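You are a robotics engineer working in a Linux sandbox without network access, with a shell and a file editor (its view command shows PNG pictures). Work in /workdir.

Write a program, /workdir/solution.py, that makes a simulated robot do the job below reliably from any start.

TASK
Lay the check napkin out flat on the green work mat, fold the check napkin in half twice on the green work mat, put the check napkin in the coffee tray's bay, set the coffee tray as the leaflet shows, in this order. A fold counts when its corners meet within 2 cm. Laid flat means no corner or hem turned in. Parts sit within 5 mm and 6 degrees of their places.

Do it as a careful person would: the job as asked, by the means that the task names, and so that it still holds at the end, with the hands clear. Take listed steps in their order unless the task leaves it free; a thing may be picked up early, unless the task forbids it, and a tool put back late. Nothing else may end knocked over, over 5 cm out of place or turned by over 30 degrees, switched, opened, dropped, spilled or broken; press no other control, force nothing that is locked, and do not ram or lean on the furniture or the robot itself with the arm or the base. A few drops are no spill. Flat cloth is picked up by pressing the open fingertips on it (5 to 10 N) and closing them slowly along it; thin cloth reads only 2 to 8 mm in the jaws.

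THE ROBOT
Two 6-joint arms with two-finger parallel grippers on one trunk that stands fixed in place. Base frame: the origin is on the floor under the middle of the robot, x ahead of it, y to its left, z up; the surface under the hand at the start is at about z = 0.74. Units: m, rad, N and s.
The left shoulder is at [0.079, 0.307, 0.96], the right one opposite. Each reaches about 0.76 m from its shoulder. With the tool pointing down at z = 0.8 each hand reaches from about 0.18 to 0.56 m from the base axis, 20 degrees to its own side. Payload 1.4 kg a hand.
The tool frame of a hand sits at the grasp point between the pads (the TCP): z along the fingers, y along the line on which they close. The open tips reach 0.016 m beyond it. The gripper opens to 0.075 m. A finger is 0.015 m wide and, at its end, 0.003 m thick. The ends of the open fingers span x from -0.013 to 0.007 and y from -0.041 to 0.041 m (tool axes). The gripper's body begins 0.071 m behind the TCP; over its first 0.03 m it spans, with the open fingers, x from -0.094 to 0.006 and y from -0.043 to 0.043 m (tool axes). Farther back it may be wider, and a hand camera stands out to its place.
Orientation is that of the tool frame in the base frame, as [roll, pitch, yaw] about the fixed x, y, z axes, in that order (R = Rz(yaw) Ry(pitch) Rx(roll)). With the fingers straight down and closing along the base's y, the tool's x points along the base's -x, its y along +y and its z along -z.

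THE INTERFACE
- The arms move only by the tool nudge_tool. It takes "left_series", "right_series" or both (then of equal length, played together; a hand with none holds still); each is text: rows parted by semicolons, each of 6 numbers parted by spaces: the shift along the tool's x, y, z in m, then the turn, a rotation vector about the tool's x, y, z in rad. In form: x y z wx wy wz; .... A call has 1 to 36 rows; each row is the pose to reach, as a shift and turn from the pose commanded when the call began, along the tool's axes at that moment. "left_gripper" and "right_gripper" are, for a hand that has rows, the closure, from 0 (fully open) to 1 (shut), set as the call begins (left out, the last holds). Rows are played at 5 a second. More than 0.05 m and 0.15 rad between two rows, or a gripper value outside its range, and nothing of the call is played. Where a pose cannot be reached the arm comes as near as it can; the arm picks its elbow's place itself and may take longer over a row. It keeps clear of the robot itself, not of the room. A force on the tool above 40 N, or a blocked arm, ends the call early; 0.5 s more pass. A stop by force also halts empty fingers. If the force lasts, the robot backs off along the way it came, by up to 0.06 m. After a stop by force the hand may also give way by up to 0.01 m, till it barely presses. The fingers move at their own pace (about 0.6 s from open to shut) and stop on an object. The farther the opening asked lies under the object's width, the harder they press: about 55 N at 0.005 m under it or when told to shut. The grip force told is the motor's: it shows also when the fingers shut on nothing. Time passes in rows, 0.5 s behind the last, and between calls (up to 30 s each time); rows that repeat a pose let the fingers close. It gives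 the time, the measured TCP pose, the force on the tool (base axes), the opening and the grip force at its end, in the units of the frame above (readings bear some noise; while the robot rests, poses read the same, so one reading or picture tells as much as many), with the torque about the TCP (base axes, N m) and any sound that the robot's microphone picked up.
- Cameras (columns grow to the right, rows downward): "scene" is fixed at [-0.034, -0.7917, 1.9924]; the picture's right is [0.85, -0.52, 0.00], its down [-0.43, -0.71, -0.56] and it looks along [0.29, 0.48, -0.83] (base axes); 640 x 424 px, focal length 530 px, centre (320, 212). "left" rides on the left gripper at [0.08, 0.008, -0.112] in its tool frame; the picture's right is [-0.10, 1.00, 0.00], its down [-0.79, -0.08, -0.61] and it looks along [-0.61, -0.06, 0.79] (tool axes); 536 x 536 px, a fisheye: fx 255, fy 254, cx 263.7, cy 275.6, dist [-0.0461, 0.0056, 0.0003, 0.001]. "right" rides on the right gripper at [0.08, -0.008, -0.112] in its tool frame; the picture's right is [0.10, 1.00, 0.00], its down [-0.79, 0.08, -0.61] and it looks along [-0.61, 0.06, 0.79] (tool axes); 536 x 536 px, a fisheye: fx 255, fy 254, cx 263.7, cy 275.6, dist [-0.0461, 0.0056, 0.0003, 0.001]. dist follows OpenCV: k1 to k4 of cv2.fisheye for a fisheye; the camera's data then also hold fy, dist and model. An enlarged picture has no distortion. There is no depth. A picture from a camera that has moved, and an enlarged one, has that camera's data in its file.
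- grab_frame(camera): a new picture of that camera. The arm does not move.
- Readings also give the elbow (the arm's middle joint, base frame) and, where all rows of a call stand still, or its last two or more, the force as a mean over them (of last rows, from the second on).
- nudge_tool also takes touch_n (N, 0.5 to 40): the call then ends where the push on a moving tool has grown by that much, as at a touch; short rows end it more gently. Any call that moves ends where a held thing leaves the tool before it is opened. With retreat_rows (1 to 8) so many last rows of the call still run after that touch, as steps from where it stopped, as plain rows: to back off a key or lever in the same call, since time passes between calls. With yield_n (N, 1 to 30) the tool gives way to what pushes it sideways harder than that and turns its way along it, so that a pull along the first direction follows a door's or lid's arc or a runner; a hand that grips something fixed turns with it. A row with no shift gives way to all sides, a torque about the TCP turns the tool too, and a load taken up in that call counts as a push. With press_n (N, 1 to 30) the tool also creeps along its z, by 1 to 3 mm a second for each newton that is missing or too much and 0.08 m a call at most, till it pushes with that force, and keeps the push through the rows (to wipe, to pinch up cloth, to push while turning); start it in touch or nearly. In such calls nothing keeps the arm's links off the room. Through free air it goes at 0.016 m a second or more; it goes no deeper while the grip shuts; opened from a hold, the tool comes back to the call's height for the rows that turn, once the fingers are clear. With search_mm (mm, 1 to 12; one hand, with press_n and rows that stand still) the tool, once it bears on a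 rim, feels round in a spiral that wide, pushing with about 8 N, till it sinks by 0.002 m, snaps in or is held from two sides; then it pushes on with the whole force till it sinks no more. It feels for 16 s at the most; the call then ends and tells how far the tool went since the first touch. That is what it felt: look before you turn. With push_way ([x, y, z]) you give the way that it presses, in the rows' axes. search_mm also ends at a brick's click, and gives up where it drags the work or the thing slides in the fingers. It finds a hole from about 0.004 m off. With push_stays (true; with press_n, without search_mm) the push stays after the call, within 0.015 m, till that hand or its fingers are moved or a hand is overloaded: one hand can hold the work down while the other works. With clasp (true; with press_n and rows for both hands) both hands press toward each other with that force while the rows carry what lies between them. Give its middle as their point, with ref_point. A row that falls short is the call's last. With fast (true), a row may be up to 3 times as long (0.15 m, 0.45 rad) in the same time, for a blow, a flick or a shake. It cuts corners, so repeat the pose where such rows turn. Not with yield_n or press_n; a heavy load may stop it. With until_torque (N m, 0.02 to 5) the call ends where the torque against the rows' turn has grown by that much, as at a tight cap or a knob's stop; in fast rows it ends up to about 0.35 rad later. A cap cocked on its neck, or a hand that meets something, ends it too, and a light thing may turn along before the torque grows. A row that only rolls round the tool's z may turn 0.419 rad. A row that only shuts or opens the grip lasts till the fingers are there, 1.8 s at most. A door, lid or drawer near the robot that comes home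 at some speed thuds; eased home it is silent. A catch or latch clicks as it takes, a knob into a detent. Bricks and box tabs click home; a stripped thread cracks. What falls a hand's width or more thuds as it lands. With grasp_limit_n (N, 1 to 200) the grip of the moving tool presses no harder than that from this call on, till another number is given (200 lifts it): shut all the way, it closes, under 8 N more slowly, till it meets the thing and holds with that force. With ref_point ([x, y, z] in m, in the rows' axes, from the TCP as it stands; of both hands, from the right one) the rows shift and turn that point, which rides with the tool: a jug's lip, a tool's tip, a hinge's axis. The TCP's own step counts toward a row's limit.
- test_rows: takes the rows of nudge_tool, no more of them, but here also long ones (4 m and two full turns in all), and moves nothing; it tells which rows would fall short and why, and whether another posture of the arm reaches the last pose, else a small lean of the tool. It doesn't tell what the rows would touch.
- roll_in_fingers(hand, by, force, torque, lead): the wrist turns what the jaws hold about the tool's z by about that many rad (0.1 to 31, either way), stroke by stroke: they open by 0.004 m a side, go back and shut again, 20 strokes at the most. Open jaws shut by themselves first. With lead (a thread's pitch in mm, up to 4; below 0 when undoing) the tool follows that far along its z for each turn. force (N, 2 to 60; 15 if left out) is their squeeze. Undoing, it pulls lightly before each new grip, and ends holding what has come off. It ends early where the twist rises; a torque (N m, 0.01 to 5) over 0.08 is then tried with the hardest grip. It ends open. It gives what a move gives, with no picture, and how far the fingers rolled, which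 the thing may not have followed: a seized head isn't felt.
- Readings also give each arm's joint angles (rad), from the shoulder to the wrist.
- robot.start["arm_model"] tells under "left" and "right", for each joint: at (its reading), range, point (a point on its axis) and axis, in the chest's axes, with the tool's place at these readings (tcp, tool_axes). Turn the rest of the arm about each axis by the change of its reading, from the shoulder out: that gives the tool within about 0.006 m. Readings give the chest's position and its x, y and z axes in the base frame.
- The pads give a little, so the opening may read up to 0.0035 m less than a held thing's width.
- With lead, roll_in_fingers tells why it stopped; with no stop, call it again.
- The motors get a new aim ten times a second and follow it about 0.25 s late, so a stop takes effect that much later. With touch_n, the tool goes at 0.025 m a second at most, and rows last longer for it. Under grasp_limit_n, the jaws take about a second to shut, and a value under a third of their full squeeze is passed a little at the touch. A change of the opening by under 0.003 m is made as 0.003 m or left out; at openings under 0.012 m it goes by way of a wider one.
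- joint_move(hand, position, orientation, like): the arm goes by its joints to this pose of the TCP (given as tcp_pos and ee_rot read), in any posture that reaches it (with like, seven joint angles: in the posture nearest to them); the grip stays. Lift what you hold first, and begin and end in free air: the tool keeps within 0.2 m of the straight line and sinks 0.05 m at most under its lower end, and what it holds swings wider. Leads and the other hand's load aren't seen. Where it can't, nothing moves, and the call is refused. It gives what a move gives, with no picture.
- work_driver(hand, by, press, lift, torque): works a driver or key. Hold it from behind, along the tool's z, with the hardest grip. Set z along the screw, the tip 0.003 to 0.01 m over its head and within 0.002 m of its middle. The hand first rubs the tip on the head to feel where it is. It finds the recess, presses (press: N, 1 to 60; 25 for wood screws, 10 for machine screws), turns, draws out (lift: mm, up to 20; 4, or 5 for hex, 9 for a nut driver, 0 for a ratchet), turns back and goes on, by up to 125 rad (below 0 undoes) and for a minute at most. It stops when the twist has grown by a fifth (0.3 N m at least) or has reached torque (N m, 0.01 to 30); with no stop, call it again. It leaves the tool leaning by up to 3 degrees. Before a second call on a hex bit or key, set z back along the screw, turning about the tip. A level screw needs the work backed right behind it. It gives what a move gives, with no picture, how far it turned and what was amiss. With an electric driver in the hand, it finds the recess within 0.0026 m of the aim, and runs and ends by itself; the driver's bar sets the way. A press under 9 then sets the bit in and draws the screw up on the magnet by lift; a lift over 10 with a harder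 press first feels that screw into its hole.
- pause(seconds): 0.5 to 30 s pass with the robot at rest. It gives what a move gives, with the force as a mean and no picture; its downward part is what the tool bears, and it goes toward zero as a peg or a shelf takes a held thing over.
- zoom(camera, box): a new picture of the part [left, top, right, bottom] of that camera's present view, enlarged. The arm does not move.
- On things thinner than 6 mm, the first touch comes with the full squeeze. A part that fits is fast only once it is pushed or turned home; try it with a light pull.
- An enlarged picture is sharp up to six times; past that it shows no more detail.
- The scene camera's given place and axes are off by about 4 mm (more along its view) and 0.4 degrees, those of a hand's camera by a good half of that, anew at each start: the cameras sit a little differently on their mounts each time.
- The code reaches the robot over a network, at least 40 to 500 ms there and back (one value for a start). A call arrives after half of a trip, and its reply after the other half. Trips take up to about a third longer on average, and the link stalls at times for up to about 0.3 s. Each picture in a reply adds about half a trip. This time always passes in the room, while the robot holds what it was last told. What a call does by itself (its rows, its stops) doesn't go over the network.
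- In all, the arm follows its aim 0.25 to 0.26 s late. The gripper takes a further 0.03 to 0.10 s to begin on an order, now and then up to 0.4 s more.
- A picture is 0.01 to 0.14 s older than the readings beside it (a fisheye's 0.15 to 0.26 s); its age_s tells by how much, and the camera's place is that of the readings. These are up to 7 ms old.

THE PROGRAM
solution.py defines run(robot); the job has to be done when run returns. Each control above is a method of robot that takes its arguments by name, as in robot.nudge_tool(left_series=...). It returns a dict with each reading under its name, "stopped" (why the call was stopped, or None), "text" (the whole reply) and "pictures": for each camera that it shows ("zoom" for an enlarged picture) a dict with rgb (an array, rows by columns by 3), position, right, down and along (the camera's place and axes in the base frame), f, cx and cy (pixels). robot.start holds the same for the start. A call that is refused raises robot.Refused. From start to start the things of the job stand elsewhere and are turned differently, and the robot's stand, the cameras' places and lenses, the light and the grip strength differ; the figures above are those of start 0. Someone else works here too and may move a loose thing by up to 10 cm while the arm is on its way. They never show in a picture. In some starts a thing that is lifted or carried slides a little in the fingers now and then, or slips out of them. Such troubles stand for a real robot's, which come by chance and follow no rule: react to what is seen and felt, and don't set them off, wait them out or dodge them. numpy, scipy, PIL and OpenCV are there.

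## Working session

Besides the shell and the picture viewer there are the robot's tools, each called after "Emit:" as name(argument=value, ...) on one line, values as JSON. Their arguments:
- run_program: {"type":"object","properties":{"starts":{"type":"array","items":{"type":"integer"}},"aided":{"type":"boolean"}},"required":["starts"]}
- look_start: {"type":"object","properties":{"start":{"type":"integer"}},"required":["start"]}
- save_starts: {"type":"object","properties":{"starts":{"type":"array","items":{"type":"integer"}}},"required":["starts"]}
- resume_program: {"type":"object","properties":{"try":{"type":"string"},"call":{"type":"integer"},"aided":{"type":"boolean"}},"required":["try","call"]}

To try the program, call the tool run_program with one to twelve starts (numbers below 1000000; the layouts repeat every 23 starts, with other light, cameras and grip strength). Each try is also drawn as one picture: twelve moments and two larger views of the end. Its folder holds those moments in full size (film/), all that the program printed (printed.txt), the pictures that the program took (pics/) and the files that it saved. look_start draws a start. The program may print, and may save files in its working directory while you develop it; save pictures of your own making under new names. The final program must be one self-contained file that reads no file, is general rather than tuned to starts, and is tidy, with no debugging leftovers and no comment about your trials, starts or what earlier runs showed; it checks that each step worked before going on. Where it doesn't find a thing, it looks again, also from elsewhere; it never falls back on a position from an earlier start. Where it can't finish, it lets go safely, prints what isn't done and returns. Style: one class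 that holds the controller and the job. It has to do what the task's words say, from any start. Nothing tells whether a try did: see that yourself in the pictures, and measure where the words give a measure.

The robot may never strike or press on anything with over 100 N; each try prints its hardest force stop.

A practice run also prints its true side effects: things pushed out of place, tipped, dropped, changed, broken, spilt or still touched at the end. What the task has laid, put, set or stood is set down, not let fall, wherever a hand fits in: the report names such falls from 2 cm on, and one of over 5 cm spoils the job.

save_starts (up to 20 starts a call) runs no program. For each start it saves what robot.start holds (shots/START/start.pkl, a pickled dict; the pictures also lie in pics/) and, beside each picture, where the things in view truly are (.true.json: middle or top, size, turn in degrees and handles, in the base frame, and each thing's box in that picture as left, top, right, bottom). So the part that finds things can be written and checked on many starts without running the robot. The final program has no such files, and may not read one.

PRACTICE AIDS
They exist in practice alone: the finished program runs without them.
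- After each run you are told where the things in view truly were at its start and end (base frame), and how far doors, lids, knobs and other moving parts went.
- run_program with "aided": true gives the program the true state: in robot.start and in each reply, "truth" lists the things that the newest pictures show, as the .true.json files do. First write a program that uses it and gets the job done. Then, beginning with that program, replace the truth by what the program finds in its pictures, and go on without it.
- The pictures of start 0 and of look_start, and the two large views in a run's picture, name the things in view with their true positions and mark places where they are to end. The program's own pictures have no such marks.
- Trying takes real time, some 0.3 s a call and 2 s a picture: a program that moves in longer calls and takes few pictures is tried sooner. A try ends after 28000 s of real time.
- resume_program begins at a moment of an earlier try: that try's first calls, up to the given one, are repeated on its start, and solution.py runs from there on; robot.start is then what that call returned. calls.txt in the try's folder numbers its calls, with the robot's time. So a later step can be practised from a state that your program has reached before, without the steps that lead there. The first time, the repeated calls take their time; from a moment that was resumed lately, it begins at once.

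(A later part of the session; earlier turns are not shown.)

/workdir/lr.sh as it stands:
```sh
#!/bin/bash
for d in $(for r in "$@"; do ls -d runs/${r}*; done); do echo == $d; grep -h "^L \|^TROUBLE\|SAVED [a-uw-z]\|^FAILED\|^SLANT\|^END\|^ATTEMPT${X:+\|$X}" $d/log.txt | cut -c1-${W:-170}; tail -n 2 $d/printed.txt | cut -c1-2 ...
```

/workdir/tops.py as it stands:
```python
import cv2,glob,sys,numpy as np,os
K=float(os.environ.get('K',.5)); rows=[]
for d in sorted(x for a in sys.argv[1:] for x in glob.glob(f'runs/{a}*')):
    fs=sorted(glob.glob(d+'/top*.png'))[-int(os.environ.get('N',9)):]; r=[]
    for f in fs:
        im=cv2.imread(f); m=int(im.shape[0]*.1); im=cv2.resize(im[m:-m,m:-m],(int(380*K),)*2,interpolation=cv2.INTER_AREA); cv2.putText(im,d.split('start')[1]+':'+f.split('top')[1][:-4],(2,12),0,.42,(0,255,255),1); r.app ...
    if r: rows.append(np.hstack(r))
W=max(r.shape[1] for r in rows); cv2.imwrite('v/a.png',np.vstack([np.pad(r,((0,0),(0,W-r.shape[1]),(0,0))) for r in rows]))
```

```bash
cd /workdir; W=175 X="^QUAD" ./lr.sh 100 | grep -v "L smoothed\|L out" | sed 's/\[\[.*\]\] short/short/'; K=.6 N=11 python3 tops.py 100
```

```text
== runs/100_start39
QUAD area 0.29 short [0.004 0.015 0.017 0.022] stray 0.019 sides [0.076 0.126 0.291 0.361]
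L folds None open 0.28 y [89, 0, -254, -86] x [16, 0, -80, 13] z [1, 1, 5, 18] D [89, 90, 176, 192, 266, 356] top 49 hz 338 t 50.7
QUAD area 0.49 short [0.092 0.002 0.005 0.006] stray 0.029 sides [0.179 0.187 0.274 0.47 ]
L folds None open 0.48 y [172, 0, -210, -80] x [-189, 0, -129, -54] z [1, 3, 10, 2] D [97, 150, 247, 256, 286, 387] top 26 hz 300 t 90.3
QUAD area 0.38 short [1. 1. 1. 1.] stray 1.000 sides [0.116 0.186 0.206 0.376]
L folds None open 0.38 y [199, 0, -184, -63] x [-197, 0, -178, -37] z [1, 6, 11, 4] D [73, 186, 256, 280, 307, 384] top 33 hz 303 t 126.3
QUAD area 0.72 short [0.014 0.007 0.009 0.004] stray 0.015 sides [0.247 0.261 0.282 0.33 ]
L folds None open 0.69 y [276, 0, 4, 172] x [4, 0, -328, -269] z [6, 5, 1, 1] D [178, 276, 292, 319, 328, 429] top 26 hz 299 t 175.1
QUAD area 0.74 short [0.012 0.002 0.003 0.017] stray 0.012 sides [0.254 0.26  0.278 0.341]
L folds None open 0.69 y [-1, 0, 330, 271] x [272, 0, -2, 166] z [5, 5, 1, 1] D [178, 272, 292, 318, 330, 430] top 25 hz 300 t 190.3
QUAD area 0.73 short [0.002 0.005 0.004 0.008] stray 0.023 sides [0.23  0.24  0.326 0.332]
L folds None open 0.69 y [-21, 0, 330, 307] x [138, 0, -36, 144] z [6, 0, 6, 1] D [140, 182, 328, 332, 339, 392] top 20 hz 297 t 220.3
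QUAD area 1.02 short [0.005 0.004 0.002 0.007] stray 0.004 sides [0.326 0.329 0.331 0.335]
L folds 0 open 0.97 y [-4, 0, 330, 327] x [324, 0, -4, 318] z [2, 4, 1, 1] D [322, 324, 330, 331, 456, 468] top 11 hz 300 t 266.7
QUAD area 0.52 short [0.003 0.011 0.008 0.002] stray 0.003 sides [0.163 0.166 0.333 0.344]
L folds 1 open 0.5 y [-15, 0, 327, 319] x [-12, 0, -1, 4] z [3, 1, 4, 4] D [9, 19, 319, 327, 334, 342] top 10 hz 298 t 301.1
QUAD area 0.27 short [0.006 0.005 0.001 0.004] stray 0.005 sides [0.164 0.167 0.168 0.179]
L folds 2 open 0.27 y [-12, 0, 5, 5] x [-10, 0, -4, -4] z [3, 1, 5, 4] D [1, 7, 8, 16, 18, 18] top 16 hz 300 t 359.4
L bay open 0.25 y [2, 0, -7, -9] x [-10, 0, 13, 11] z [7, 7, 9, 7] D [3, 10, 14, 15, 24, 25] top 26 hz 283 t 391.0
QUAD area 0.31 short [0.026 0.003 0.002 0.004] stray 0.019 sides [0.171 0.176 0.188 0.191]
L bay folds None [[-93, -86], [94, -74], [93, 96], [-83, 105]]
SAVED bay call 246 clock 391.0
L beside open 0.26 y [-10, 0, 13, 11] x [-2, 0, 7, 9] z [7, 7, 9, 7] D [3, 10, 14, 15, 24, 25] top 26 hz 281 t 412.7
QUAD area 0.29 short [0.003 0.015 0.003 0.001] stray 0.015 sides [0.161 0.174 0.18  0.182]
L bay folds 2 [[-86, 105], [-92, -75], [90, -67], [89, 94]]
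== runs/100_start40
QUAD area 0.25 short [0.047 0.001 0.004 0.016] stray 0.029 sides [0.136 0.146 0.165 0.336]
L folds None open 0.24 y [122, 0, -93, -21] x [10, 0, -128, 1] z [1, 0, 1, 34] D [40, 122, 147, 151, 158, 255] top 56 hz 297 t 39.9
QUAD area 0.60 short [0.011 0.006 0.007 0.008] stray 0.029 sides [0.112 0.268 0.329 0.371]
L folds None open 0.58 y [149, 0, -293, -132] x [-203, 0, -157, -77] z [1, 1, 1, 2] D [153, 180, 252, 308, 332, 444] top 20 hz 300 t 86.4
QUAD area 1.01 short [0.004 0.005 0.004 0.006] stray 0.008 sides [0.324 0.326 0.327 0.333]
L folds 0 open 0.96 y [-6, 0, -331, -330] x [-313, 0, 17, -308] z [1, 1, 1, 3] D [313, 324, 325, 331, 451, 463] top 11 hz 300 t 139.4
QUAD area 0.52 short [0.004 0.011 0.013 0.001] stray 0.004 sides [0.16  0.164 0.337 0.344]
L folds None open 0.5 y [9, 0, -331, -315] x [-7, 0, -20, -9] z [1, 1, 1, 1] D [11, 19, 315, 324, 332, 340] top 12 hz 297 t 174.4
QUAD area 1.03 short [0.004 0.006 0.004 0.007] stray 0.005 sides [0.327 0.331 0.334 0.336]
L folds 0 open 0.98 y [3, 0, -333, -326] x [-318, 0, 5, -325] z [3, 1, 1, 2] D [318, 329, 330, 333, 460, 466] top 8 hz 302 t 227.3
QUAD area 0.52 short [0.006 0.016 0.009 0.002] stray 0.004 sides [0.158 0.167 0.335 0.348]
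L folds None open 0.52 y [9, 0, -334, -319] x [-6, 0, -22, -9] z [1, 1, 1, 1] D [11, 20, 319, 328, 335, 343] top 16 hz 298 t 258.2
QUAD area 1.03 short [0.003 0.005 0.003 0.007] stray 0.005 sides [0.326 0.328 0.335 0.336]
L folds 0 open 0.98 y [5, 0, -332, -323] x [-321, 0, -1, -329] z [4, 1, 1, 2] D [321, 328, 328, 332, 461, 465] top 7 hz 297 t 308.3
QUAD area 0.52 short [0.002 0.015 0.01  0.003] stray 0.003 sides [0.163 0.165 0.336 0.346]
L folds None open 0.51 y [8, 0, -333, -319] x [-6, 0, -25, -9] z [1, 1, 1, 1] D [10, 21, 319, 327, 334, 342] top 13 hz 298 t 343.0
QUAD area 1.03 short [0.003 0.002 0.004 0.007] stray 0.005 sides [0.326 0.333 0.334 0.334]
L folds 0 open 0.98 y [15, 0, -333, -313] x [-326, 0, -14, -339] z [4, 1, 1, 2] D [326, 326, 328, 333, 461, 467] top 8 hz 300 t 394.6
QUAD area 0.53 short [0.006 0.013 0.011 0.001] stray 0.002 sides [0.164 0.164 0.338 0.346]
L folds None open 0.51 y [7, 0, -334, -319] x [-9, 0, -26, -12] z [1, 1, 1, 1] D [11, 21, 319, 326, 335, 341] top 11 hz 297 t 429.1
QUAD area 1.04 short [0.003 0.002 0.004 0.007] stray 0.004 sides [0.328 0.333 0.334 0.335]
L folds 0 open 0.98 y [11, 0, -332, -316] x [-325, 0, -9, -339] z [5, 1, 1, 2] D [325, 327, 330, 332, 463, 466] top 6 hz 300 t 481.3
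END Traceback (most recent call last):
== runs/100_start41
QUAD area 0.21 short [0.046 0.003 0.    0.019] stray 0.027 sides [0.078 0.149 0.188 0.337]
L folds None open 0.2 y [117, 0, -106, -20] x [31, 0, -117, 38] z [3, 0, 1, 11] D [44, 121, 137, 158, 178, 268] top 75 hz 298 t 46.3
QUAD area 0.63 short [0.005 0.009 0.009 0.002] stray 0.038 sides [0.096 0.312 0.335 0.394]
L folds None open 0.62 y [178, 0, -271, -93] x [-237, 0, -185, -96] z [9, 1, 1, 1] D [134, 199, 297, 306, 328, 452] top 25 hz 299 t 95.1
QUAD area 0.99 short [0.007 0.002 0.003 0.015] stray 0.022 sides [0.313 0.324 0.33  0.333]
L folds None open 0.92 y [-6, 0, -327, -329] x [-305, 0, 11, -312] z [11, 1, 1, 1] D [305, 323, 323, 327, 451, 453] top 23 hz 299 t 148.1
QUAD area 0.98 short [0.012 0.004 0.002 0.002] stray 0.015 sides [0.299 0.331 0.332 0.334]
L folds None open 0.93 y [-322, 0, 3, -294] x [7, 0, 328, 333] z [11, 1, 1, 1] D [297, 322, 327, 328, 444, 457] top 24 hz 342 t 168.7
QUAD area 0.61 short [0.001 0.004 0.005 0.003] stray 0.004 sides [0.19  0.194 0.33  0.342]
L folds None open 0.57 y [-329, 0, 8, -322] x [-6, 0, 54, 54] z [1, 1, 1, 1] D [55, 60, 326, 329, 330, 342] top 9 hz 298 t 208.1
QUAD area 1.05 short [0.009 0.003 0.004 0.005] stray 0.006 sides [0.33  0.333 0.335 0.338]
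L folds 0 open 0.98 y [-330, 0, -8, -339] x [-8, 0, 325, 313] z [8, 1, 1, 3] D [321, 325, 330, 331, 461, 463] top 10 hz 300 t 261.2
QUAD area 0.53 short [0.003 0.007 0.009 0.003] stray 0.004 sides [0.165 0.166 0.337 0.341]
L folds 1 open 0.51 y [-329, 0, 9, -320] x [-6, 0, -14, -5] z [2, 1, 1, 8] D [11, 17, 320, 329, 329, 338] top 9 hz 296 t 296.1
QUAD area 0.27 short [0.    0.01  0.001 0.007] stray 0.004 sides [0.164 0.164 0.169 0.173]
L folds 2 open 0.26 y [-13, 0, -19, -5] x [-2, 0, -13, 1] z [1, 6, 5, 6] D [5, 10, 13, 14, 20, 23] top 16 hz 300 t 365.4
L bay open 0.26 y [11, 0, 15, 10] x [-15, 0, -27, -14] z [7, 9, 13, 11] D [4, 14, 14, 17, 19, 31] top 29 hz 281 t 397.3
QUAD area 0.32 short [0.021 0.009 0.004 0.006] stray 0.020 sides [0.178 0.181 0.194 0.196]
L bay folds None [[-97, -95], [99, -87], [91, 91], [-89, 98]]
SAVED bay call 244 clock 397.3
L beside open 0.26 y [-14, 0, -26, -13] x [-12, 0, -16, -11] z [7, 9, 13, 11] D [4, 14, 14, 17, 19, 31] top 29 hz 279 t 420.2
QUAD area 0.30 short [0.003 0.019 0.003 0.001] stray 0.010 sides [0.171 0.178 0.18  0.188]
L bay folds None [[-85, 95], [-84, -93], [94, -89], [85, 92]]
== runs/100_start42
QUAD area 0.21 short [0.044 0.003 0.001 0.02 ] stray 0.029 sides [0.072 0.155 0.188 0.334]
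L folds None open 0.2 y [117, 0, -106, -20] x [31, 0, -117, 38] z [3, 0, 1, 11] D [44, 121, 137, 158, 178, 268] top 75 hz 297 t 50.4
QUAD area 0.59 short [0.054 0.001 0.003 0.001] stray 0.035 sides [0.131 0.274 0.274 0.455]
L folds None open 0.57 y [152, 0, -291, -135] x [-196, 0, -138, -63] z [1, 1, 1, 2] D [149, 173, 248, 316, 322, 447] top 17 hz 301 t 96.3
QUAD area 1.02 short [0.004 0.004 0.003 0.01 ] stray 0.005 sides [0.328 0.328 0.331 0.331]
L folds 0 open 0.96 y [7, 0, -332, -323] x [-321, 0, 6, -320] z [3, 1, 1, 2] D [321, 326, 330, 332, 455, 471] top 9 hz 298 t 150.8
QUAD area 0.52 short [0.006 0.011 0.003 0.014] stray 0.003 sides [0.163 0.165 0.335 0.336]
L folds None open 0.51 y [12, 0, -333, -321] x [-2, 0, -16, -4] z [1, 3, 1, 1] D [12, 17, 321, 333, 333, 345] top 12 hz 299 t 190.5
QUAD area 1.03 short [0.004 0.003 0.005 0.009] stray 0.005 sides [0.325 0.331 0.334 0.335]
L folds 0 open 0.97 y [-12, 0, -329, -345] x [-323, 0, 23, -302] z [1, 1, 1, 3] D [323, 325, 330, 334, 459, 469] top 8 hz 300 t 247.7
QUAD area 0.52 short [0.004 0.005 0.007 0.002] stray 0.003 sides [0.163 0.164 0.337 0.339]
L folds 1 open 0.51 y [11, 0, -334, -324] x [-6, 0, -17, -10] z [1, 2, 2, 1] D [12, 13, 324, 334, 335, 345] top 14 hz 297 t 290.9
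QUAD area 0.27 short [0.001 0.012 0.01  0.005] stray 0.003 sides [0.164 0.167 0.167 0.176]
L folds 2 open 0.26 y [7, 0, 8, 17] x [0, 0, 0, 6] z [7, 3, 1, 1] D [6, 8, 8, 11, 13, 18] top 15 hz 300 t 365.3
L bay open 0.25 y [1, 0, 0, 0] x [7, 0, 9, 27] z [8, 7, 7, 6] D [2, 7, 9, 18, 20, 27] top 24 hz 281 t 400.3
QUAD area 0.30 short [0.01  0.006 0.006 0.013] stray 0.012 sides [0.171 0.179 0.183 0.185]
L bay folds 2 [[-84, -92], [98, -73], [83, 98], [-102, 86]]
SAVED bay call 219 clock 400.3
L beside open 0.25 y [6, 0, 9, 27] x [0, 0, 1, 2] z [8, 7, 7, 6] D [3, 6, 9, 18, 21, 27] top 24 hz 281 t 425.2
QUAD area 0.29 short [0.005 0.014 0.002 0.025] stray 0.019 sides [0.169 0.173 0.176 0.193]
L bay folds None [[-87, 87], [-86, -82], [87, -81], [105, 95]]
== runs/100_start43
QUAD area 0.21 short [0.049 0.004 0.001 0.02 ] stray 0.027 sides [0.073 0.152 0.191 0.338]
L folds None open 0.2 y [117, 0, -106, -20] x [31, 0, -117, 38] z [3, 0, 1, 11] D [44, 121, 137, 158, 178, 268] top 75 hz 297 t 38.1
QUAD area 0.60 short [0.098 0.002 0.005 0.   ] stray 0.036 sides [0.158 0.274 0.283 0.508]
L folds None open 0.58 y [149, 0, -280, -119] x [-197, 0, -157, -78] z [25, 1, 1, 2] D [142, 179, 248, 294, 321, 432] top 25 hz 301 t 78.8
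QUAD area 1.01 short [0.007 0.003 0.002 0.009] stray 0.010 sides [0.328 0.328 0.33  0.33 ]
L folds 0 open 0.96 y [1, 0, -331, -322] x [-316, 0, 13, -314] z [1, 5, 1, 1] D [316, 323, 327, 331, 450, 467] top 10 hz 300 t 130.5
QUAD area 0.52 short [0.002 0.012 0.008 0.002] stray 0.004 sides [0.161 0.164 0.333 0.345]
L folds None open 0.51 y [10, 0, -335, -317] x [-5, 0, -11, -2] z [5, 6, 1, 1] D [11, 20, 317, 327, 335, 345] top 12 hz 297 t 163.8
QUAD area 1.03 short [0.005 0.003 0.003 0.008] stray 0.007 sides [0.328 0.332 0.332 0.336]
L folds 0 open 0.98 y [-3, 0, -332, -332] x [-331, 0, 3, -324] z [1, 1, 2, 1] D [327, 329, 331, 332, 464, 469] top 6 hz 299 t 215.1
QUAD area 0.51 short [0.001 0.002 0.004 0.008] stray 0.006 sides [0.159 0.165 0.334 0.334]
L folds 1 open 0.5 y [2, 0, -331, -331] x [2, 0, 8, 4] z [3, 4, 2, 1] D [3, 4, 331, 331, 333, 333] top 16 hz 298 t 251.3
QUAD area 0.26 short [0.002 0.011 0.    0.003] stray 0.004 sides [0.165 0.166 0.166 0.168]
L folds 2 open 0.26 y [8, 0, 3, 5] x [5, 0, 11, 8] z [5, 4, 1, 1] D [4, 6, 9, 9, 10, 12] top 14 hz 300 t 312.9
L bay open 0.25 y [-6, 0, 0, 3] x [4, 0, -6, -5] z [7, 9, 7, 7] D [3, 6, 6, 7, 12, 13] top 26 hz 281 t 344.0
QUAD area 0.36 short [0.01  0.01  0.01  0.015] stray 0.017 sides [0.179 0.196 0.203 0.208]
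L bay folds None [[-104, -78], [103, -102], [103, 93], [-100, 101]]
SAVED bay call 213 clock 344.0
L beside open 0.26 y [5, 0, -5, -4] x [6, 0, 0, -3] z [7, 9, 7, 7] D [3, 5, 5, 8, 12, 13] top 24 hz 280 t 365.6
QUAD area 0.28 short [0.004 0.015 0.001 0.003] stray 0.008 sides [0.167 0.167 0.171 0.183]
L bay folds 2 [[-84, 100], [-84, -83], [83, -72], [87, 94]]
```

View /workdir/v/a.png

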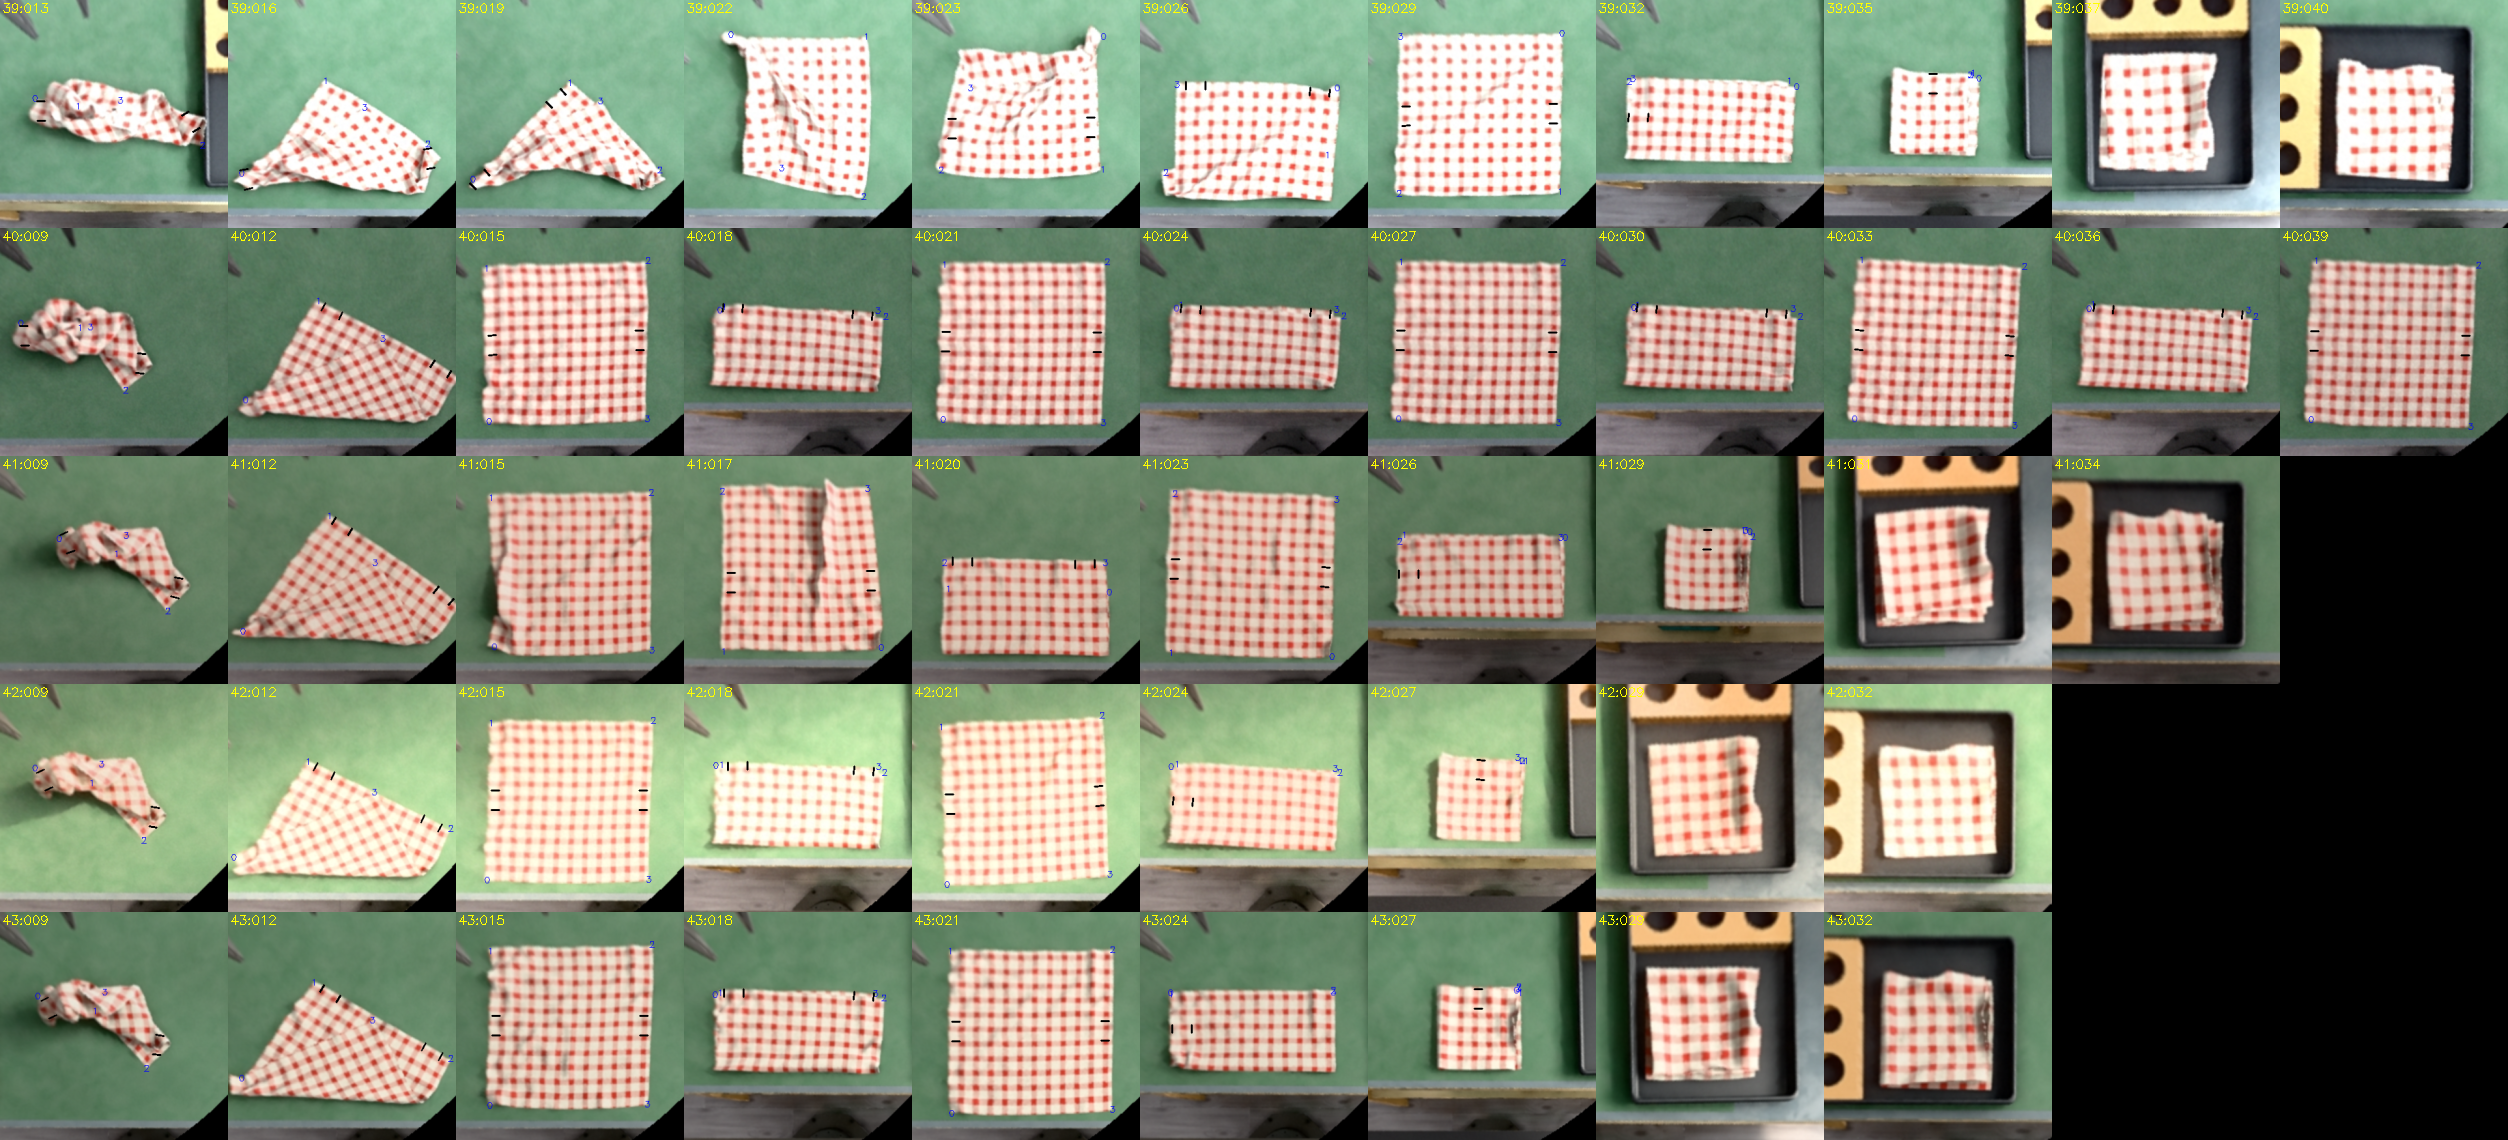

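```bash
cd /workdir
cat > t64.py <<'E'
import sys,re,glob,numpy as np
np.set_printoptions(linewidth=200,suppress=True)
for d in sorted(g for r in sys.argv[1:] for g in glob.glob(f'runs/{r}*')):
    L=open(d+'/log.txt').read().split('\n'); print('==',d)
    for i,l in enumerate(L):
        if l.startswith('NAP hang') and 'fold_lengthwise' in L[i-2]+L[i-3]:
            C=np.array(eval(l[l.index('[['):l.index(']]')+2]))
            W=[x for x in L[i-12:i] if x.startswith('W ')]; S=[x for x in L[i-30:i] if x.startswith('SHIFT')]
            nx=[x for x in L[i:] if x.startswith('NAP look')][0]; E=np.array(eval(nx[nx.index('[['):nx.index(']]')+2]))
            pv=[x for x in L[:i] if x.startswith('NAP look')][-1]; F=np.array(eval(pv[pv.index('[['):pv.index(']]')+2]))
            o=np.argsort(F[:,1]); R=o[:2][np.argsort(F[o[:2],0])]; Lf=o[2:][np.argsort(F[o[2:],0])]
            f=lambda X,p:(1000*(X[p[0]]-X[p[1]])).round().astype(int)
            print('near-far: hang L',f(C,Lf),'R',f(C,R),' laid L',f(E,Lf),'R',f(E,R),'ids',Lf,R,W[-1],L[i-1][:30])
E
python3 t64.py 100 097 082; grep -n "fold_lengthwise\|lay<" runs/100_start40/log.txt | sed -n 1,40p | cut -c1-190
```

```text
== runs/082_start1
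near-far: hang L [-6 21 12] R [ 1 14  1]  laid L [-14  11   0] R [-2 12  0] ids [0 1] [3 2] W [0.0018, 0.0018] SPAN 0.29370991873571917 0.296
near-far: hang L [-11   7   0] R [-3  7  0]  laid L [-1  4  0] R [-3  6 -1] ids [0 1] [3 2] W [0.0017, 0.0018] SPAN 0.30193512804801637 0.303
== runs/082_start2
== runs/082_start4
near-far: hang L [-12  14  -3] R [  4  17 -15]  laid L [-1 15 -4] R [15 14  4] ids [0 1] [3 2] W [0.0017, 0.0019] SPAN 0.2940258617424407 0.2958
near-far: hang L [-2  6  1] R [ 1  9 -1]  laid L [-2  3 -1] R [0 7 0] ids [0 1] [3 2] W [0.0017, 0.0019] SPAN 0.3005743992682842 0.3027
== runs/082_start5
== runs/082_start7
== runs/097_start31
== runs/097_start32
== runs/097_start34
83:  lay<spread_by_tips c49 t 75.5 174 l [0.657 0.095 0.992] err [-0. -2. -3.] F [-2.4, 2.0, -2.6] w 0.0021 57.4
84:  lay<spread_by_tips c49 t 75.5 174 r [ 0.659 -0.245  0.992] err [ 2.  0. -3.] F [1.5, 0.1, 1.1] w 0.0022 56.9
85:  lay<spread_by_tips c50 t 79.9 192 l [0.324 0.098 0.748] err [0. 1. 2.] F [1.6, -1.6, 0.1] w 0.0021 57.3
86:  lay<spread_by_tips c50 t 79.9 192 r [ 0.324 -0.246  0.746] err [ 0. -0. -0.] F [2.7, -0.2, 1.0] w 0.0021 57.3
131:  lay<spread_by_hem c75 t 120.1 290 l [0.248 0.039 1.075] err [ 0. -2.  0.] F [0.8, -2.3, 1.7] w 0.0017 56.6
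132:  lay<spread_by_hem c75 t 120.1 290 r [ 0.247 -0.188  1.076] err [-0.  1.  1.] F [0.9, -0.5, 0.0] w 0.0021 26.8
133:  lay<spread_by_hem c76 t 124.8 303 l [0.604 0.037 0.774] err [-1. -4.  0.] F [-0.8, 0.4, 0.6] w 0.0017 56.6
134:  lay<spread_by_hem c76 t 124.8 303 r [ 0.605 -0.187  0.775] err [-1.  2.  1.] F [-1.6, 0.6, -0.6] w 0.002 27.4
135:  lay<spread_by_hem c77 t 127.5 314 l [0.611 0.036 0.75 ] err [ 4. -5.  6.] F [-2.1, 0.8, 0.5] w 0.0017 56.5
136:  lay<spread_by_hem c77 t 127.5 314 r [ 0.612 -0.186  0.749] err [5. 4. 5.] F [-3.4, 0.1, 0.8] w 0.0021 27.1
156:  hover<fold_lengthwise c86 t 144.3 349 l [0.456 0.081 0.826] err [ 1. -1.  1.] F [1.2, -0.2, 0.3] w 0.0393 0.1
157:  hover<fold_lengthwise c86 t 144.3 349 r [ 0.465 -0.214  0.826] err [ 0.  0. -0.] F [-0.8, 0.6, 1.3] w 0.0416 0.0
173:  fold_lengthwise<do_napkin c101 t 161.8 391 l [0.459 0.076 0.945] err [0. 1. 0.] F [-3.7, 2.1, -2.2] w 0.0017 56.9
174:  fold_lengthwise<do_napkin c101 t 161.8 391 r [ 0.468 -0.222  0.942] err [-1. -2. -3.] F [-2.1, -0.8, -0.9] w 0.0018 56.9
177:  lay<fold_lengthwise c102 t 163.8 397 l [0.557 0.075 0.925] err [-3.  2. -5.] F [-2.0, 1.8, -0.9] w 0.0017 57.4
178:  lay<fold_lengthwise c102 t 163.8 397 r [ 0.561 -0.222  0.93 ] err [ 1. -0. -0.] F [-2.8, -0.7, -0.2] w 0.0018 57.1
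179:  lay<fold_lengthwise c103 t 167.5 412 l [0.305 0.073 0.747] err [ 0. -0.  1.] F [0.4, -0.5, 0.1] w 0.0017 57.2
180:  lay<fold_lengthwise c103 t 167.5 412 r [ 0.303 -0.222  0.745] err [-2. -0. -1.] F [0.4, -0.8, 1.7] w 0.002 57.3
183:  let_go<fold_lengthwise c105 t 169.9 421 l [0.306 0.076 0.856] err [1. 2. 1.] F [0.2, -0.6, -1.0] w 0.0198 0.0
184:  let_go<fold_lengthwise c105 t 169.9 421 r [ 0.306 -0.22   0.855] err [1. 1. 0.] F [0.6, 0.2, -0.8] w 0.0199 0.0
229:  lay<spread_by_hem c127 t 207.7 526 l [0.247 0.047 1.075] err [-1. -2.  0.] F [0.2, -1.8, 0.9] w 0.0016 56.8
230:  lay<spread_by_hem c127 t 207.7 526 r [ 0.247 -0.197  1.075] err [-0.  1.  0.] F [1.8, 0.0, 1.2] w 0.0018 57.0
231:  lay<spread_by_hem c128 t 212.2 547 l [0.604 0.045 0.774] err [-1. -3.  0.] F [-3.4, 1.3, 0.2] w 0.0016 57.8
232:  lay<spread_by_hem c128 t 212.2 547 r [ 0.604 -0.195  0.775] err [-2.  2.  1.] F [-2.8, 0.2, 0.6] w 0.0018 57.0
233:  lay<spread_by_hem c129 t 214.9 560 l [0.61  0.045 0.749] err [ 3. -4.  5.] F [-2.2, 0.6, 0.8] w 0.0016 57.0
234:  lay<spread_by_hem c129 t 214.9 560 r [ 0.613 -0.192  0.752] err [5. 5. 8.] F [-2.2, -0.6, 2.2] w 0.0018 57.3
254:  hover<fold_lengthwise c138 t 232.3 602 l [0.462 0.087 0.826] err [-1.  0. -0.] F [-1.1, -0.1, 1.0] w 0.0393 0.0
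255:  hover<fold_lengthwise c138 t 232.3 602 r [ 0.46  -0.217  0.825] err [-1.  0. -1.] F [0.5, -0.3, 0.8] w 0.0393 0.2
273:  fold_lengthwise<do_napkin c148 t 245.8 635 l [0.465 0.078 0.944] err [-0. -0. -1.] F [-3.9, 1.2, -2.0] w 0.0017 57.3
274:  fold_lengthwise<do_napkin c148 t 245.8 635 r [ 0.462 -0.222  0.943] err [-1.  1. -2.] F [-2.2, -0.5, -1.5] w 0.002 27.8
277:  lay<fold_lengthwise c149 t 247.7 640 l [0.557 0.076 0.92 ] err [ -3.  -0. -10.] F [2.4, -2.3, 1.2] w 0.0017 57.0
278:  lay<fold_lengthwise c149 t 247.7 640 r [ 0.56  -0.225  0.929] err [-0.  0. -1.] F [-0.7, 0.4, 0.3] w 0.002 27.7
279:  lay<fold_lengthwise c150 t 251.2 651 l [0.305 0.075 0.747] err [-0. -2.  1.] F [1.1, -0.4, 1.4] w 0.0017 57.1
280:  lay<fold_lengthwise c150 t 251.2 651 r [ 0.302 -0.224  0.746] err [-3.  1.  0.] F [0.6, 1.0, 1.0] w 0.002 28.1
283:  let_go<fold_lengthwise c152 t 253.7 657 l [0.305 0.078 0.856] err [0. 1. 1.] F [0.3, 0.1, -1.3] w 0.0198 0.3
284:  let_go<fold_lengthwise c152 t 253.7 657 r [ 0.305 -0.224  0.856] err [-0.  1.  1.] F [0.0, -0.7, -1.6] w 0.02 0.2
325:  lay<spread_by_hem c173 t 288.7 747 l [0.248 0.046 1.075] err [ 1. -1.  0.] F [1.8, -1.7, 0.3] w 0.0018 57.1
326:  lay<spread_by_hem c173 t 288.7 747 r [ 0.247 -0.197  1.074] err [-1. -1. -1.] F [1.0, 1.0, 1.5] w 0.0018 56.6
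327:  lay<spread_by_hem c174 t 293.2 758 l [0.604 0.046 0.775] err [-2. -2.  1.] F [-3.3, 0.7, -0.2] w 0.0018 56.8
328:  lay<spread_by_hem c174 t 293.2 758 r [ 0.604 -0.194  0.773] err [-1.  2. -1.] F [-3.8, -1.1, 1.0] w 0.0018 56.8Traceback (most recent call last):
  File "/workdir/t64.py", line 9, in <module>
    nx=[x for x in L[i:] if x.startswith('NAP look')][0]; E=np.array(eval(nx[nx.index('[['):nx.index(']]')+2]))
       ~~~~~~~~~~~~~~~~~~~~~~~~~~~~~~~~~~~~~~~~~~~~~~^^^
IndexError: list index out of range
```

```bash
cd /workdir; sed -i 's/nx=\[x for x in L\[i:\] if x.startswith(.NAP look.)\]\[0\];/nx=([x for x in L[i:] if x.startswith("NAP look")]+[l])[0];/' t64.py; python3 t64.py 100 097; sed -n 148,186p runs/100_start40/log.txt | cut -c1-200
```

```text
== runs/097_start31
== runs/097_start32
== runs/097_start34
near-far: hang L [-1  0 -1] R [-12   2   0]  laid L [-1  0 -1] R [-12   2   0] ids [0 1] [3 2] W [0.0018, 0.0018] SPAN 0.289090319100817 0.29152
== runs/097_start36
near-far: hang L [-12   9  -3] R [-2  5  2]  laid L [ 3  7 -4] R [-4  3  0] ids [0 1] [3 2] W [0.0019, 0.0019] SPAN 0.2974325247011442 0.2984
== runs/097_start38
near-far: hang L [ 1 15  2] R [-10  19 -12]  laid L [-6 17 -1] R [-13  45  -1] ids [0 1] [3 2] W [0.0018, 0.0018] SPAN 0.29525290928602155 0.295
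== runs/100_start39
near-far: hang L [-4 13  5] R [ -6  18 -14]  laid L [-5  8  0] R [12 15 -2] ids [2 3] [1 0] W [0.0018, 0.0018] SPAN 0.2951970077177074 0.2971
== runs/100_start40
near-far: hang L [-6 11  1] R [ -3  15 -13]  laid L [-7  9  0] R [11 16  0] ids [0 1] [3 2] W [0.0017, 0.0018] SPAN 0.29488656186331436 0.298
near-far: hang L [-9 10  2] R [-31  17  -9]  laid L [-6  9  0] R [13 15  0] ids [0 1] [3 2] W [0.0017, 0.002] SPAN 0.301630571967097 0.30007
near-far: hang L [-6 10  3] R [  2  13 -18]  laid L [-6  8  0] R [16 14  0] ids [0 1] [3 2] W [0.0017, 0.0018] SPAN 0.3029464673100953 0.3026
near-far: hang L [-8 10  4] R [ -9  16 -16]  laid L [-9  7  0] R [14 15  0] ids [0 1] [3 2] W [0.0017, 0.0018] SPAN 0.2991119941348143 0.2982
near-far: hang L [-6  9  4] R [ -7  15 -17]  laid L [-6  9  4] R [ -7  15 -17] ids [0 1] [3 2] W [0.0017, 0.0018] SPAN 0.30192614489219005 0.302
== runs/100_start41
near-far: hang L [  2 -10 -18] R [-13  -9   1]  laid L [14 -9  0] R [-1 -9 -6] ids [1 2] [0 3] W [0.002, 0.002] SPAN 0.29367444148513405 0.293
== runs/100_start42
near-far: hang L [-6 13 -1] R [-12  14 -14]  laid L [-2 12 -2] R [12 12  0] ids [0 1] [3 2] W [0.0017, 0.0018] SPAN 0.29687358543722614 0.299
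near-far: hang L [-2 13 -2] R [-40  11  -6]  laid L [-6 11 -1] R [ 7 10 -1] ids [0 1] [3 2] W [0.0018, 0.0018] SPAN 0.29809931286769464 0.300
== runs/100_start43
near-far: hang L [-14   7  -1] R [  0  18 -12]  laid L [-5 10 -1] R [ 9 18  0] ids [0 1] [3 2] W [0.0018, 0.002] SPAN 0.29613336653646516 0.297
near-far: hang L [ -7  -2 -17] R [-13  -3   1]  laid L [ 2  2 -1] R [-4  0 -1] ids [0 1] [3 2] W [0.0018, 0.0018] SPAN 0.2986657416225363 0.3010
  spread_by_hem<spread c83 t 135.7 339 r [ 0.614 -0.208  0.855] err [-0.  2.  0.] F [-2.8, -0.1, -1.1] w 0.0416 0.1
  find_napkin<find_napkin c84 t 139.4 342 l [0.256 0.437 0.969] err [-1. -0. -1.] F [0.6, -0.3, -0.3] w 0.0423 0.1
  find_napkin<find_napkin c84 t 139.4 342 r [ 0.357 -0.132  1.04 ] err [-0.  1.  0.] F [-0.6, -0.6, -1.5] w 0.0416 0.1
  view 15 right find_napkin
NAP look [[0.298, 0.092, 0.741], [0.611, 0.098, 0.741], [0.628, -0.233, 0.741], [0.303, -0.232, 0.743]] 0.96 0.751
SAVED v15 call 85 clock 139.4
QUAD area 1.01 [[0.301, -0.227], [0.624, -0.233], [0.617, 0.1], [0.292, 0.1]] short [0.004 0.005 0.004 0.006] stray 0.008 sides [0.324 0.326 0.327 0.333]
L folds 0 open 0.96 y [-6, 0, -331, -330] x [-313, 0, 17, -308] z [1, 1, 1, 3] D [313, 324, 325, 331, 451, 463] top 11 hz 300 t 139.4
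  hover<fold_lengthwise c86 t 144.3 349 l [0.456 0.081 0.826] err [ 1. -1.  1.] F [1.2, -0.2, 0.3] w 0.0393 0.1
  hover<fold_lengthwise c86 t 144.3 349 r [ 0.465 -0.214  0.826] err [ 0.  0. -0.] F [-0.8, 0.6, 1.3] w 0.0416 0.0
  view 16 left refined
SHIFT left [-0.002 -0.006] 0.9693577
  view 17 right refined
SHIFT right [ 0.0047 -0.006 ] 0.98298645
  pinch<pinch c96 t 152.2 364 l [0.453 0.077 0.762] err [-0.  2. -1.] F [-1.5, 0.3, 1.1] w 0.0393 0.2
  pinch<pinch c96 t 152.2 364 r [ 0.469 -0.219  0.763] err [-1.  1.  1.] F [-0.9, -0.4, 1.3] w 0.0416 0.1
  press_on_cloth<pinch c97 t 154.2 368 l [0.453 0.076 0.742] err [-2.  1. -1.] F [-1.1, 0.1, 8.2] w 0.0393 0.1
  press_on_cloth<pinch c97 t 154.2 368 r [ 0.469 -0.22   0.741] err [-2. -0. -2.] F [0.3, 0.1, 7.5] w 0.0385 0.1
  jaws<pinch c98 t 157.2 376 l [0.454 0.076 0.742] err [-1.  1. -1.] F [0.2, 0.7, 8.8] w 0.002 28.7
  jaws<pinch c98 t 157.2 376 r [ 0.471 -0.221  0.741] err [-1. -1. -2.] F [0.2, 1.0, 8.0] w 0.002 29.0
  jaws<pinch c99 t 158.6 380 l [0.454 0.076 0.742] err [-1.  1. -1.] F [-2.2, 0.6, 9.0] w 0.0017 57.2
  jaws<pinch c99 t 158.6 380 r [ 0.471 -0.221  0.741] err [-1. -1. -2.] F [0.9, 1.4, 8.6] w 0.0018 56.9
  pinch<pinch c100 t 159.5 383 l [0.45  0.079 0.745] err [-5.  4. -7.] F [1.0, 0.3, -0.9] w 0.0017 56.8
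  pinch<pinch c100 t 159.5 383 r [ 0.465 -0.222  0.744] err [-6. -2. -8.] F [0.5, 1.7, -0.7] w 0.0018 56.9
W [0.0017, 0.0018]
  fold_lengthwise<do_napkin c101 t 161.8 391 l [0.459 0.076 0.945] err [0. 1. 0.] F [-3.7, 2.1, -2.2] w 0.0017 56.9
  fold_lengthwise<do_napkin c101 t 161.8 391 r [ 0.468 -0.222  0.942] err [-1. -2. -3.] F [-2.1, -0.8, -0.9] w 0.0018 56.9
SPAN 0.29488656186331436 0.2980158210944595
NAP hang [[0.466, 0.095, 0.794], [0.472, 0.084, 0.793], [0.457, -0.245, 0.803], [0.454, -0.23, 0.79]] 0.09 0.957
  lay<fold_lengthwise c102 t 163.8 397 l [0.557 0.075 0.925] err [-3.  2. -5.] F [-2.0, 1.8, -0.9] w 0.0017 57.4
  lay<fold_lengthwise c102 t 163.8 397 r [ 0.561 -0.222  0.93 ] err [ 1. -0. -0.] F [-2.8, -0.7, -0.2] w 0.0018 57.1
  lay<fold_lengthwise c103 t 167.5 412 l [0.305 0.073 0.747] err [ 0. -0.  1.] F [0.4, -0.5, 0.1] w 0.0017 57.2
  lay<fold_lengthwise c103 t 167.5 412 r [ 0.303 -0.222  0.745] err [-2. -0. -1.] F [0.4, -0.8, 1.7] w 0.002 57.3
  jaws<let_go c104 t 168.6 417 l [0.311 0.073 0.749] err [ 6. -0.  3.] F [2.2, 0.2, 1.6] w 0.0196 0.1
  jaws<let_go c104 t 168.6 417 r [ 0.305 -0.222  0.745] err [ 0. -1. -1.] F [-2.9, 0.9, 8.1] w 0.0198 0.1
  let_go<fold_lengthwise c105 t 169.9 421 l [0.306 0.076 0.856] err [1. 2. 1.] F [0.2, -0.6, -1.0] w 0.0198 0.0
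  let_go<fold_lengthwise c105 t 169.9 421 r [ 0.306 -0.22   0.855] err [1. 1. 0.] F [0.6, 0.2, -0.8] w 0.0199 0.0
  find_napkin<find_napkin c106 t 174.4 424 l [0.256 0.438 0.968] err [-1. -0. -2.] F [-1.0, -1.8, -0.3] w 0.0198 0.1
  find_napkin<find_napkin c106 t 174.4 424 r [ 0.288 -0.142  1.038] err [ 0.  0. -2.] F [-0.9, -0.9, -0.1] w 0.0199 0.0
```

```bash
cd /workdir; cat > t64.py <<'E'
import sys,re,glob,numpy as np
np.set_printoptions(linewidth=200,suppress=True)
def vec(l,k=0): return np.array([float(x) for x in re.findall(r'\[([^\[\]]*)\]',l)[k].replace(',',' ').split()])
for d in sorted(g for r in sys.argv[1:] for g in glob.glob(f'runs/{r}*')):
    L=open(d+'/log.txt').read().split('\n')
    for i,l in enumerate(L):
        if l.startswith('NAP hang') and 'fold_lengthwise' in L[i-2]+L[i-3]:
            cs=lambda l:np.array(eval(l[l.index('[['):l.index(']]')+2]))
            C=cs(l); F=cs([x for x in L[:i] if x.startswith('NAP look')][-1])
            o=np.argsort(F[:,1]); ids={'right':o[:2][np.argsort(F[o[:2],0])],'left':o[2:][np.argsort(F[o[2:],0])]}
            out=d[5:]
            for h in('left','right'):
                p=ids[h]; mid=F[p].mean(0)[0]
                last=lambda key:[x for x in L[i-32:i] if key in x and ' %s ['%h[0] in x][-1]
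                sh=vec([x for x in L[i-32:i] if x.startswith('SHIFT '+h)][-1])[0]
                out+=' | %s len %d hover %+.0f shift %+.1f above %+.0f press %+.0f shut %+.0f  hang %+.0f'%(h[0],1000*np.linalg.norm(F[p[0]]-F[p[1]]),1000*(vec(last('hover<'))[0]-mid),1000*sh,1000*(vec([x for x in L[i-32:i] if 'pinch<pinch' in x and ' %s ['%h[0] in x][0])[0]-mid),1000*(vec(last('press_on'))[0]-mid),1000*(vec(last('jaws<'))[0]-mid),1000*(C[p[1],2]-C[p[0],2])/2)
            print(out)
E
python3 t64.py 082 097 100; grep -h "^SIGHT" runs/100_start4*/log.txt | sed -n '5p;20p;30p' | cut -c1-260; sed -n 1,197p src/b_geom.py | grep -n "^def " 
```

```text
082_start1 | l len 322 hover +7 shift -3.2 above +1 press +0 shut +2  hang -6 | r len 331 hover +1 shift -2.7 above -1 press -3 shut -2  hang -1
082_start1 | l len 328 hover +5 shift -3.2 above -1 press +5 shut +3  hang +0 | r len 332 hover +3 shift -2.7 above -1 press -2 shut -1  hang +0
082_start4 | l len 318 hover +5 shift -4.7 above +0 press -1 shut +0  hang +2 | r len 325 hover +4 shift +0.2 above +3 press +3 shut +3  hang +8
082_start4 | l len 327 hover -1 shift -3.8 above -5 press -6 shut -4  hang -1 | r len 333 hover +5 shift +0.2 above +4 press +3 shut +4  hang +1
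097_start34 | l len 327 hover -1 shift -4.3 above -4 press -4 shut -3  hang +1 | r len 324 hover +4 shift +2.7 above +7 press +6 shut +8  hang +0
097_start36 | l len 313 hover +5 shift +0.2 above +4 press +5 shut +3  hang +2 | r len 328 hover +0 shift +2.2 above +1 press -1 shut +1  hang -1
097_start38 | l len 318 hover +2 shift +1.2 above +0 press +1 shut +1  hang -1 | r len 322 hover +0 shift +4.8 above +4 press +4 shut +5  hang +6
100_start39 | l len 322 hover -1 shift -3.9 above -5 press -6 shut -4  hang -3 | r len 324 hover -2 shift +1.2 above -2 press +2 shut +1  hang +7
100_start40 | l len 313 hover +2 shift -2.0 above -2 press -2 shut -1  hang -1 | r len 325 hover -1 shift +4.7 above +3 press +3 shut +5  hang +7
100_start40 | l len 318 hover +1 shift -3.1 above -2 press -3 shut -1  hang -1 | r len 330 hover +0 shift +5.2 above +4 press +10 shut +11  hang +5
100_start40 | l len 321 hover +2 shift -1.9 above -1 press -1 shut +1  hang -2 | r len 328 hover +0 shift +4.7 above +5 press +5 shut +6  hang +9
100_start40 | l len 326 hover +1 shift -2.4 above -3 press -3 shut -1  hang -2 | r len 325 hover +1 shift +3.8 above +5 press +5 shut +6  hang +8
100_start40 | l len 325 hover +1 shift -2.2 above -4 press -4 shut -1  hang -2 | r len 330 hover +2 shift +5.0 above +6 press +7 shut +7  hang +9
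100_start41 | l len 325 hover +9 shift -7.4 above +1 press +1 shut +2  hang +9 | r len 321 hover +3 shift +1.2 above +3 press +4 shut +3  hang -1
100_start42 | l len 321 hover +3 shift -3.5 above -1 press -3 shut -1  hang +1 | r len 326 hover +1 shift +3.1 above +3 press +3 shut +4  hang +7
100_start42 | l len 323 hover +5 shift -2.2 above +1 press +5 shut +4  hang +1 | r len 325 hover -1 shift +3.7 above +3 press +2 shut +2  hang +3
100_start43 | l len 316 hover +7 shift -1.5 above +5 press +4 shut +4  hang +1 | r len 327 hover -2 shift +2.7 above +1 press -1 shut +1  hang +6
100_start43 | l len 331 hover +3 shift -0.2 above +1 press +6 shut +6  hang +9 | r len 327 hover -2 shift +2.2 above +1 press -1 shut -1  hang -1
SIGHT left [ 0.6173 -0.2105  1.1187] 1 [[0.0, 0.1, 0.2, 2.7, -0.6, 0.2, 11.7, 2.5, -1.8, 0.5, -0.0, -0.1], [-0.1, -0.0, -0.0, -0.2, 0.9, -0.7, -0.5, 2.7, 0.1, -0.2, -0.4, 0.1]] cpu 0.5
SIGHT right [ 0.5432 -0.3025  2.6385] 1 [[0.0, 0.0, 0.0, 0.0, 0.0, 0.0, 0.0, 0.0, 0.0, 0.0, 0.0, 0.0], [0.1, -0.3, -0.1, -0.7, 0.0, -1.6, -0.7, 0.3, 0.3, -0.1, 0.2, -0.4]] cpu 0.6
SIGHT scene [ 0.5354 -0.3143  2.1351] 1 [[0.0, 0.0, 0.0, 0.0, 0.0, 0.0, 0.0, 0.0, 0.0, 0.0, 0.0, 0.0], [0.0, 0.0, 0.0, 0.0, 0.0, 0.0, 0.0, 0.0, 0.0, 0.0, 0.0, 0.0]] cpu 0.3
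4:def rotation(vector):
8:def rotation_vector(matrix):
12:def about_z(degrees):
16:def length(vector):
20:def unit(vector):
24:def way(degrees):
29:def heading_of(vector):
33:def wrap(degrees):
37:def at_height(place, z):
42:def placed(pose, points):
47:def unplaced(pose, points):
52:def pointing(heading, lean=0.0, tilt=0.0):
58:def standing(place, z, heading, lean=0.0, tilt=0.0):
64:def forward(arm, joints):
78:def true_pose(arm, joints, error):
85:def inverse(arm, tips, axes):
107:def leaning_inverse(arm, tips, axes):
125:def project(view, points):
139:def sample(image, pixels):
143:def shifted(view, change, pivot):
150:def grid(middle, half, cell):
156:def from_above(view, places, z):
162:def tints(rgb):
168:def best_match(image, places, pattern, half, headings, margin):
189:def edge_profiles(image, view, points, outward, reach):
```

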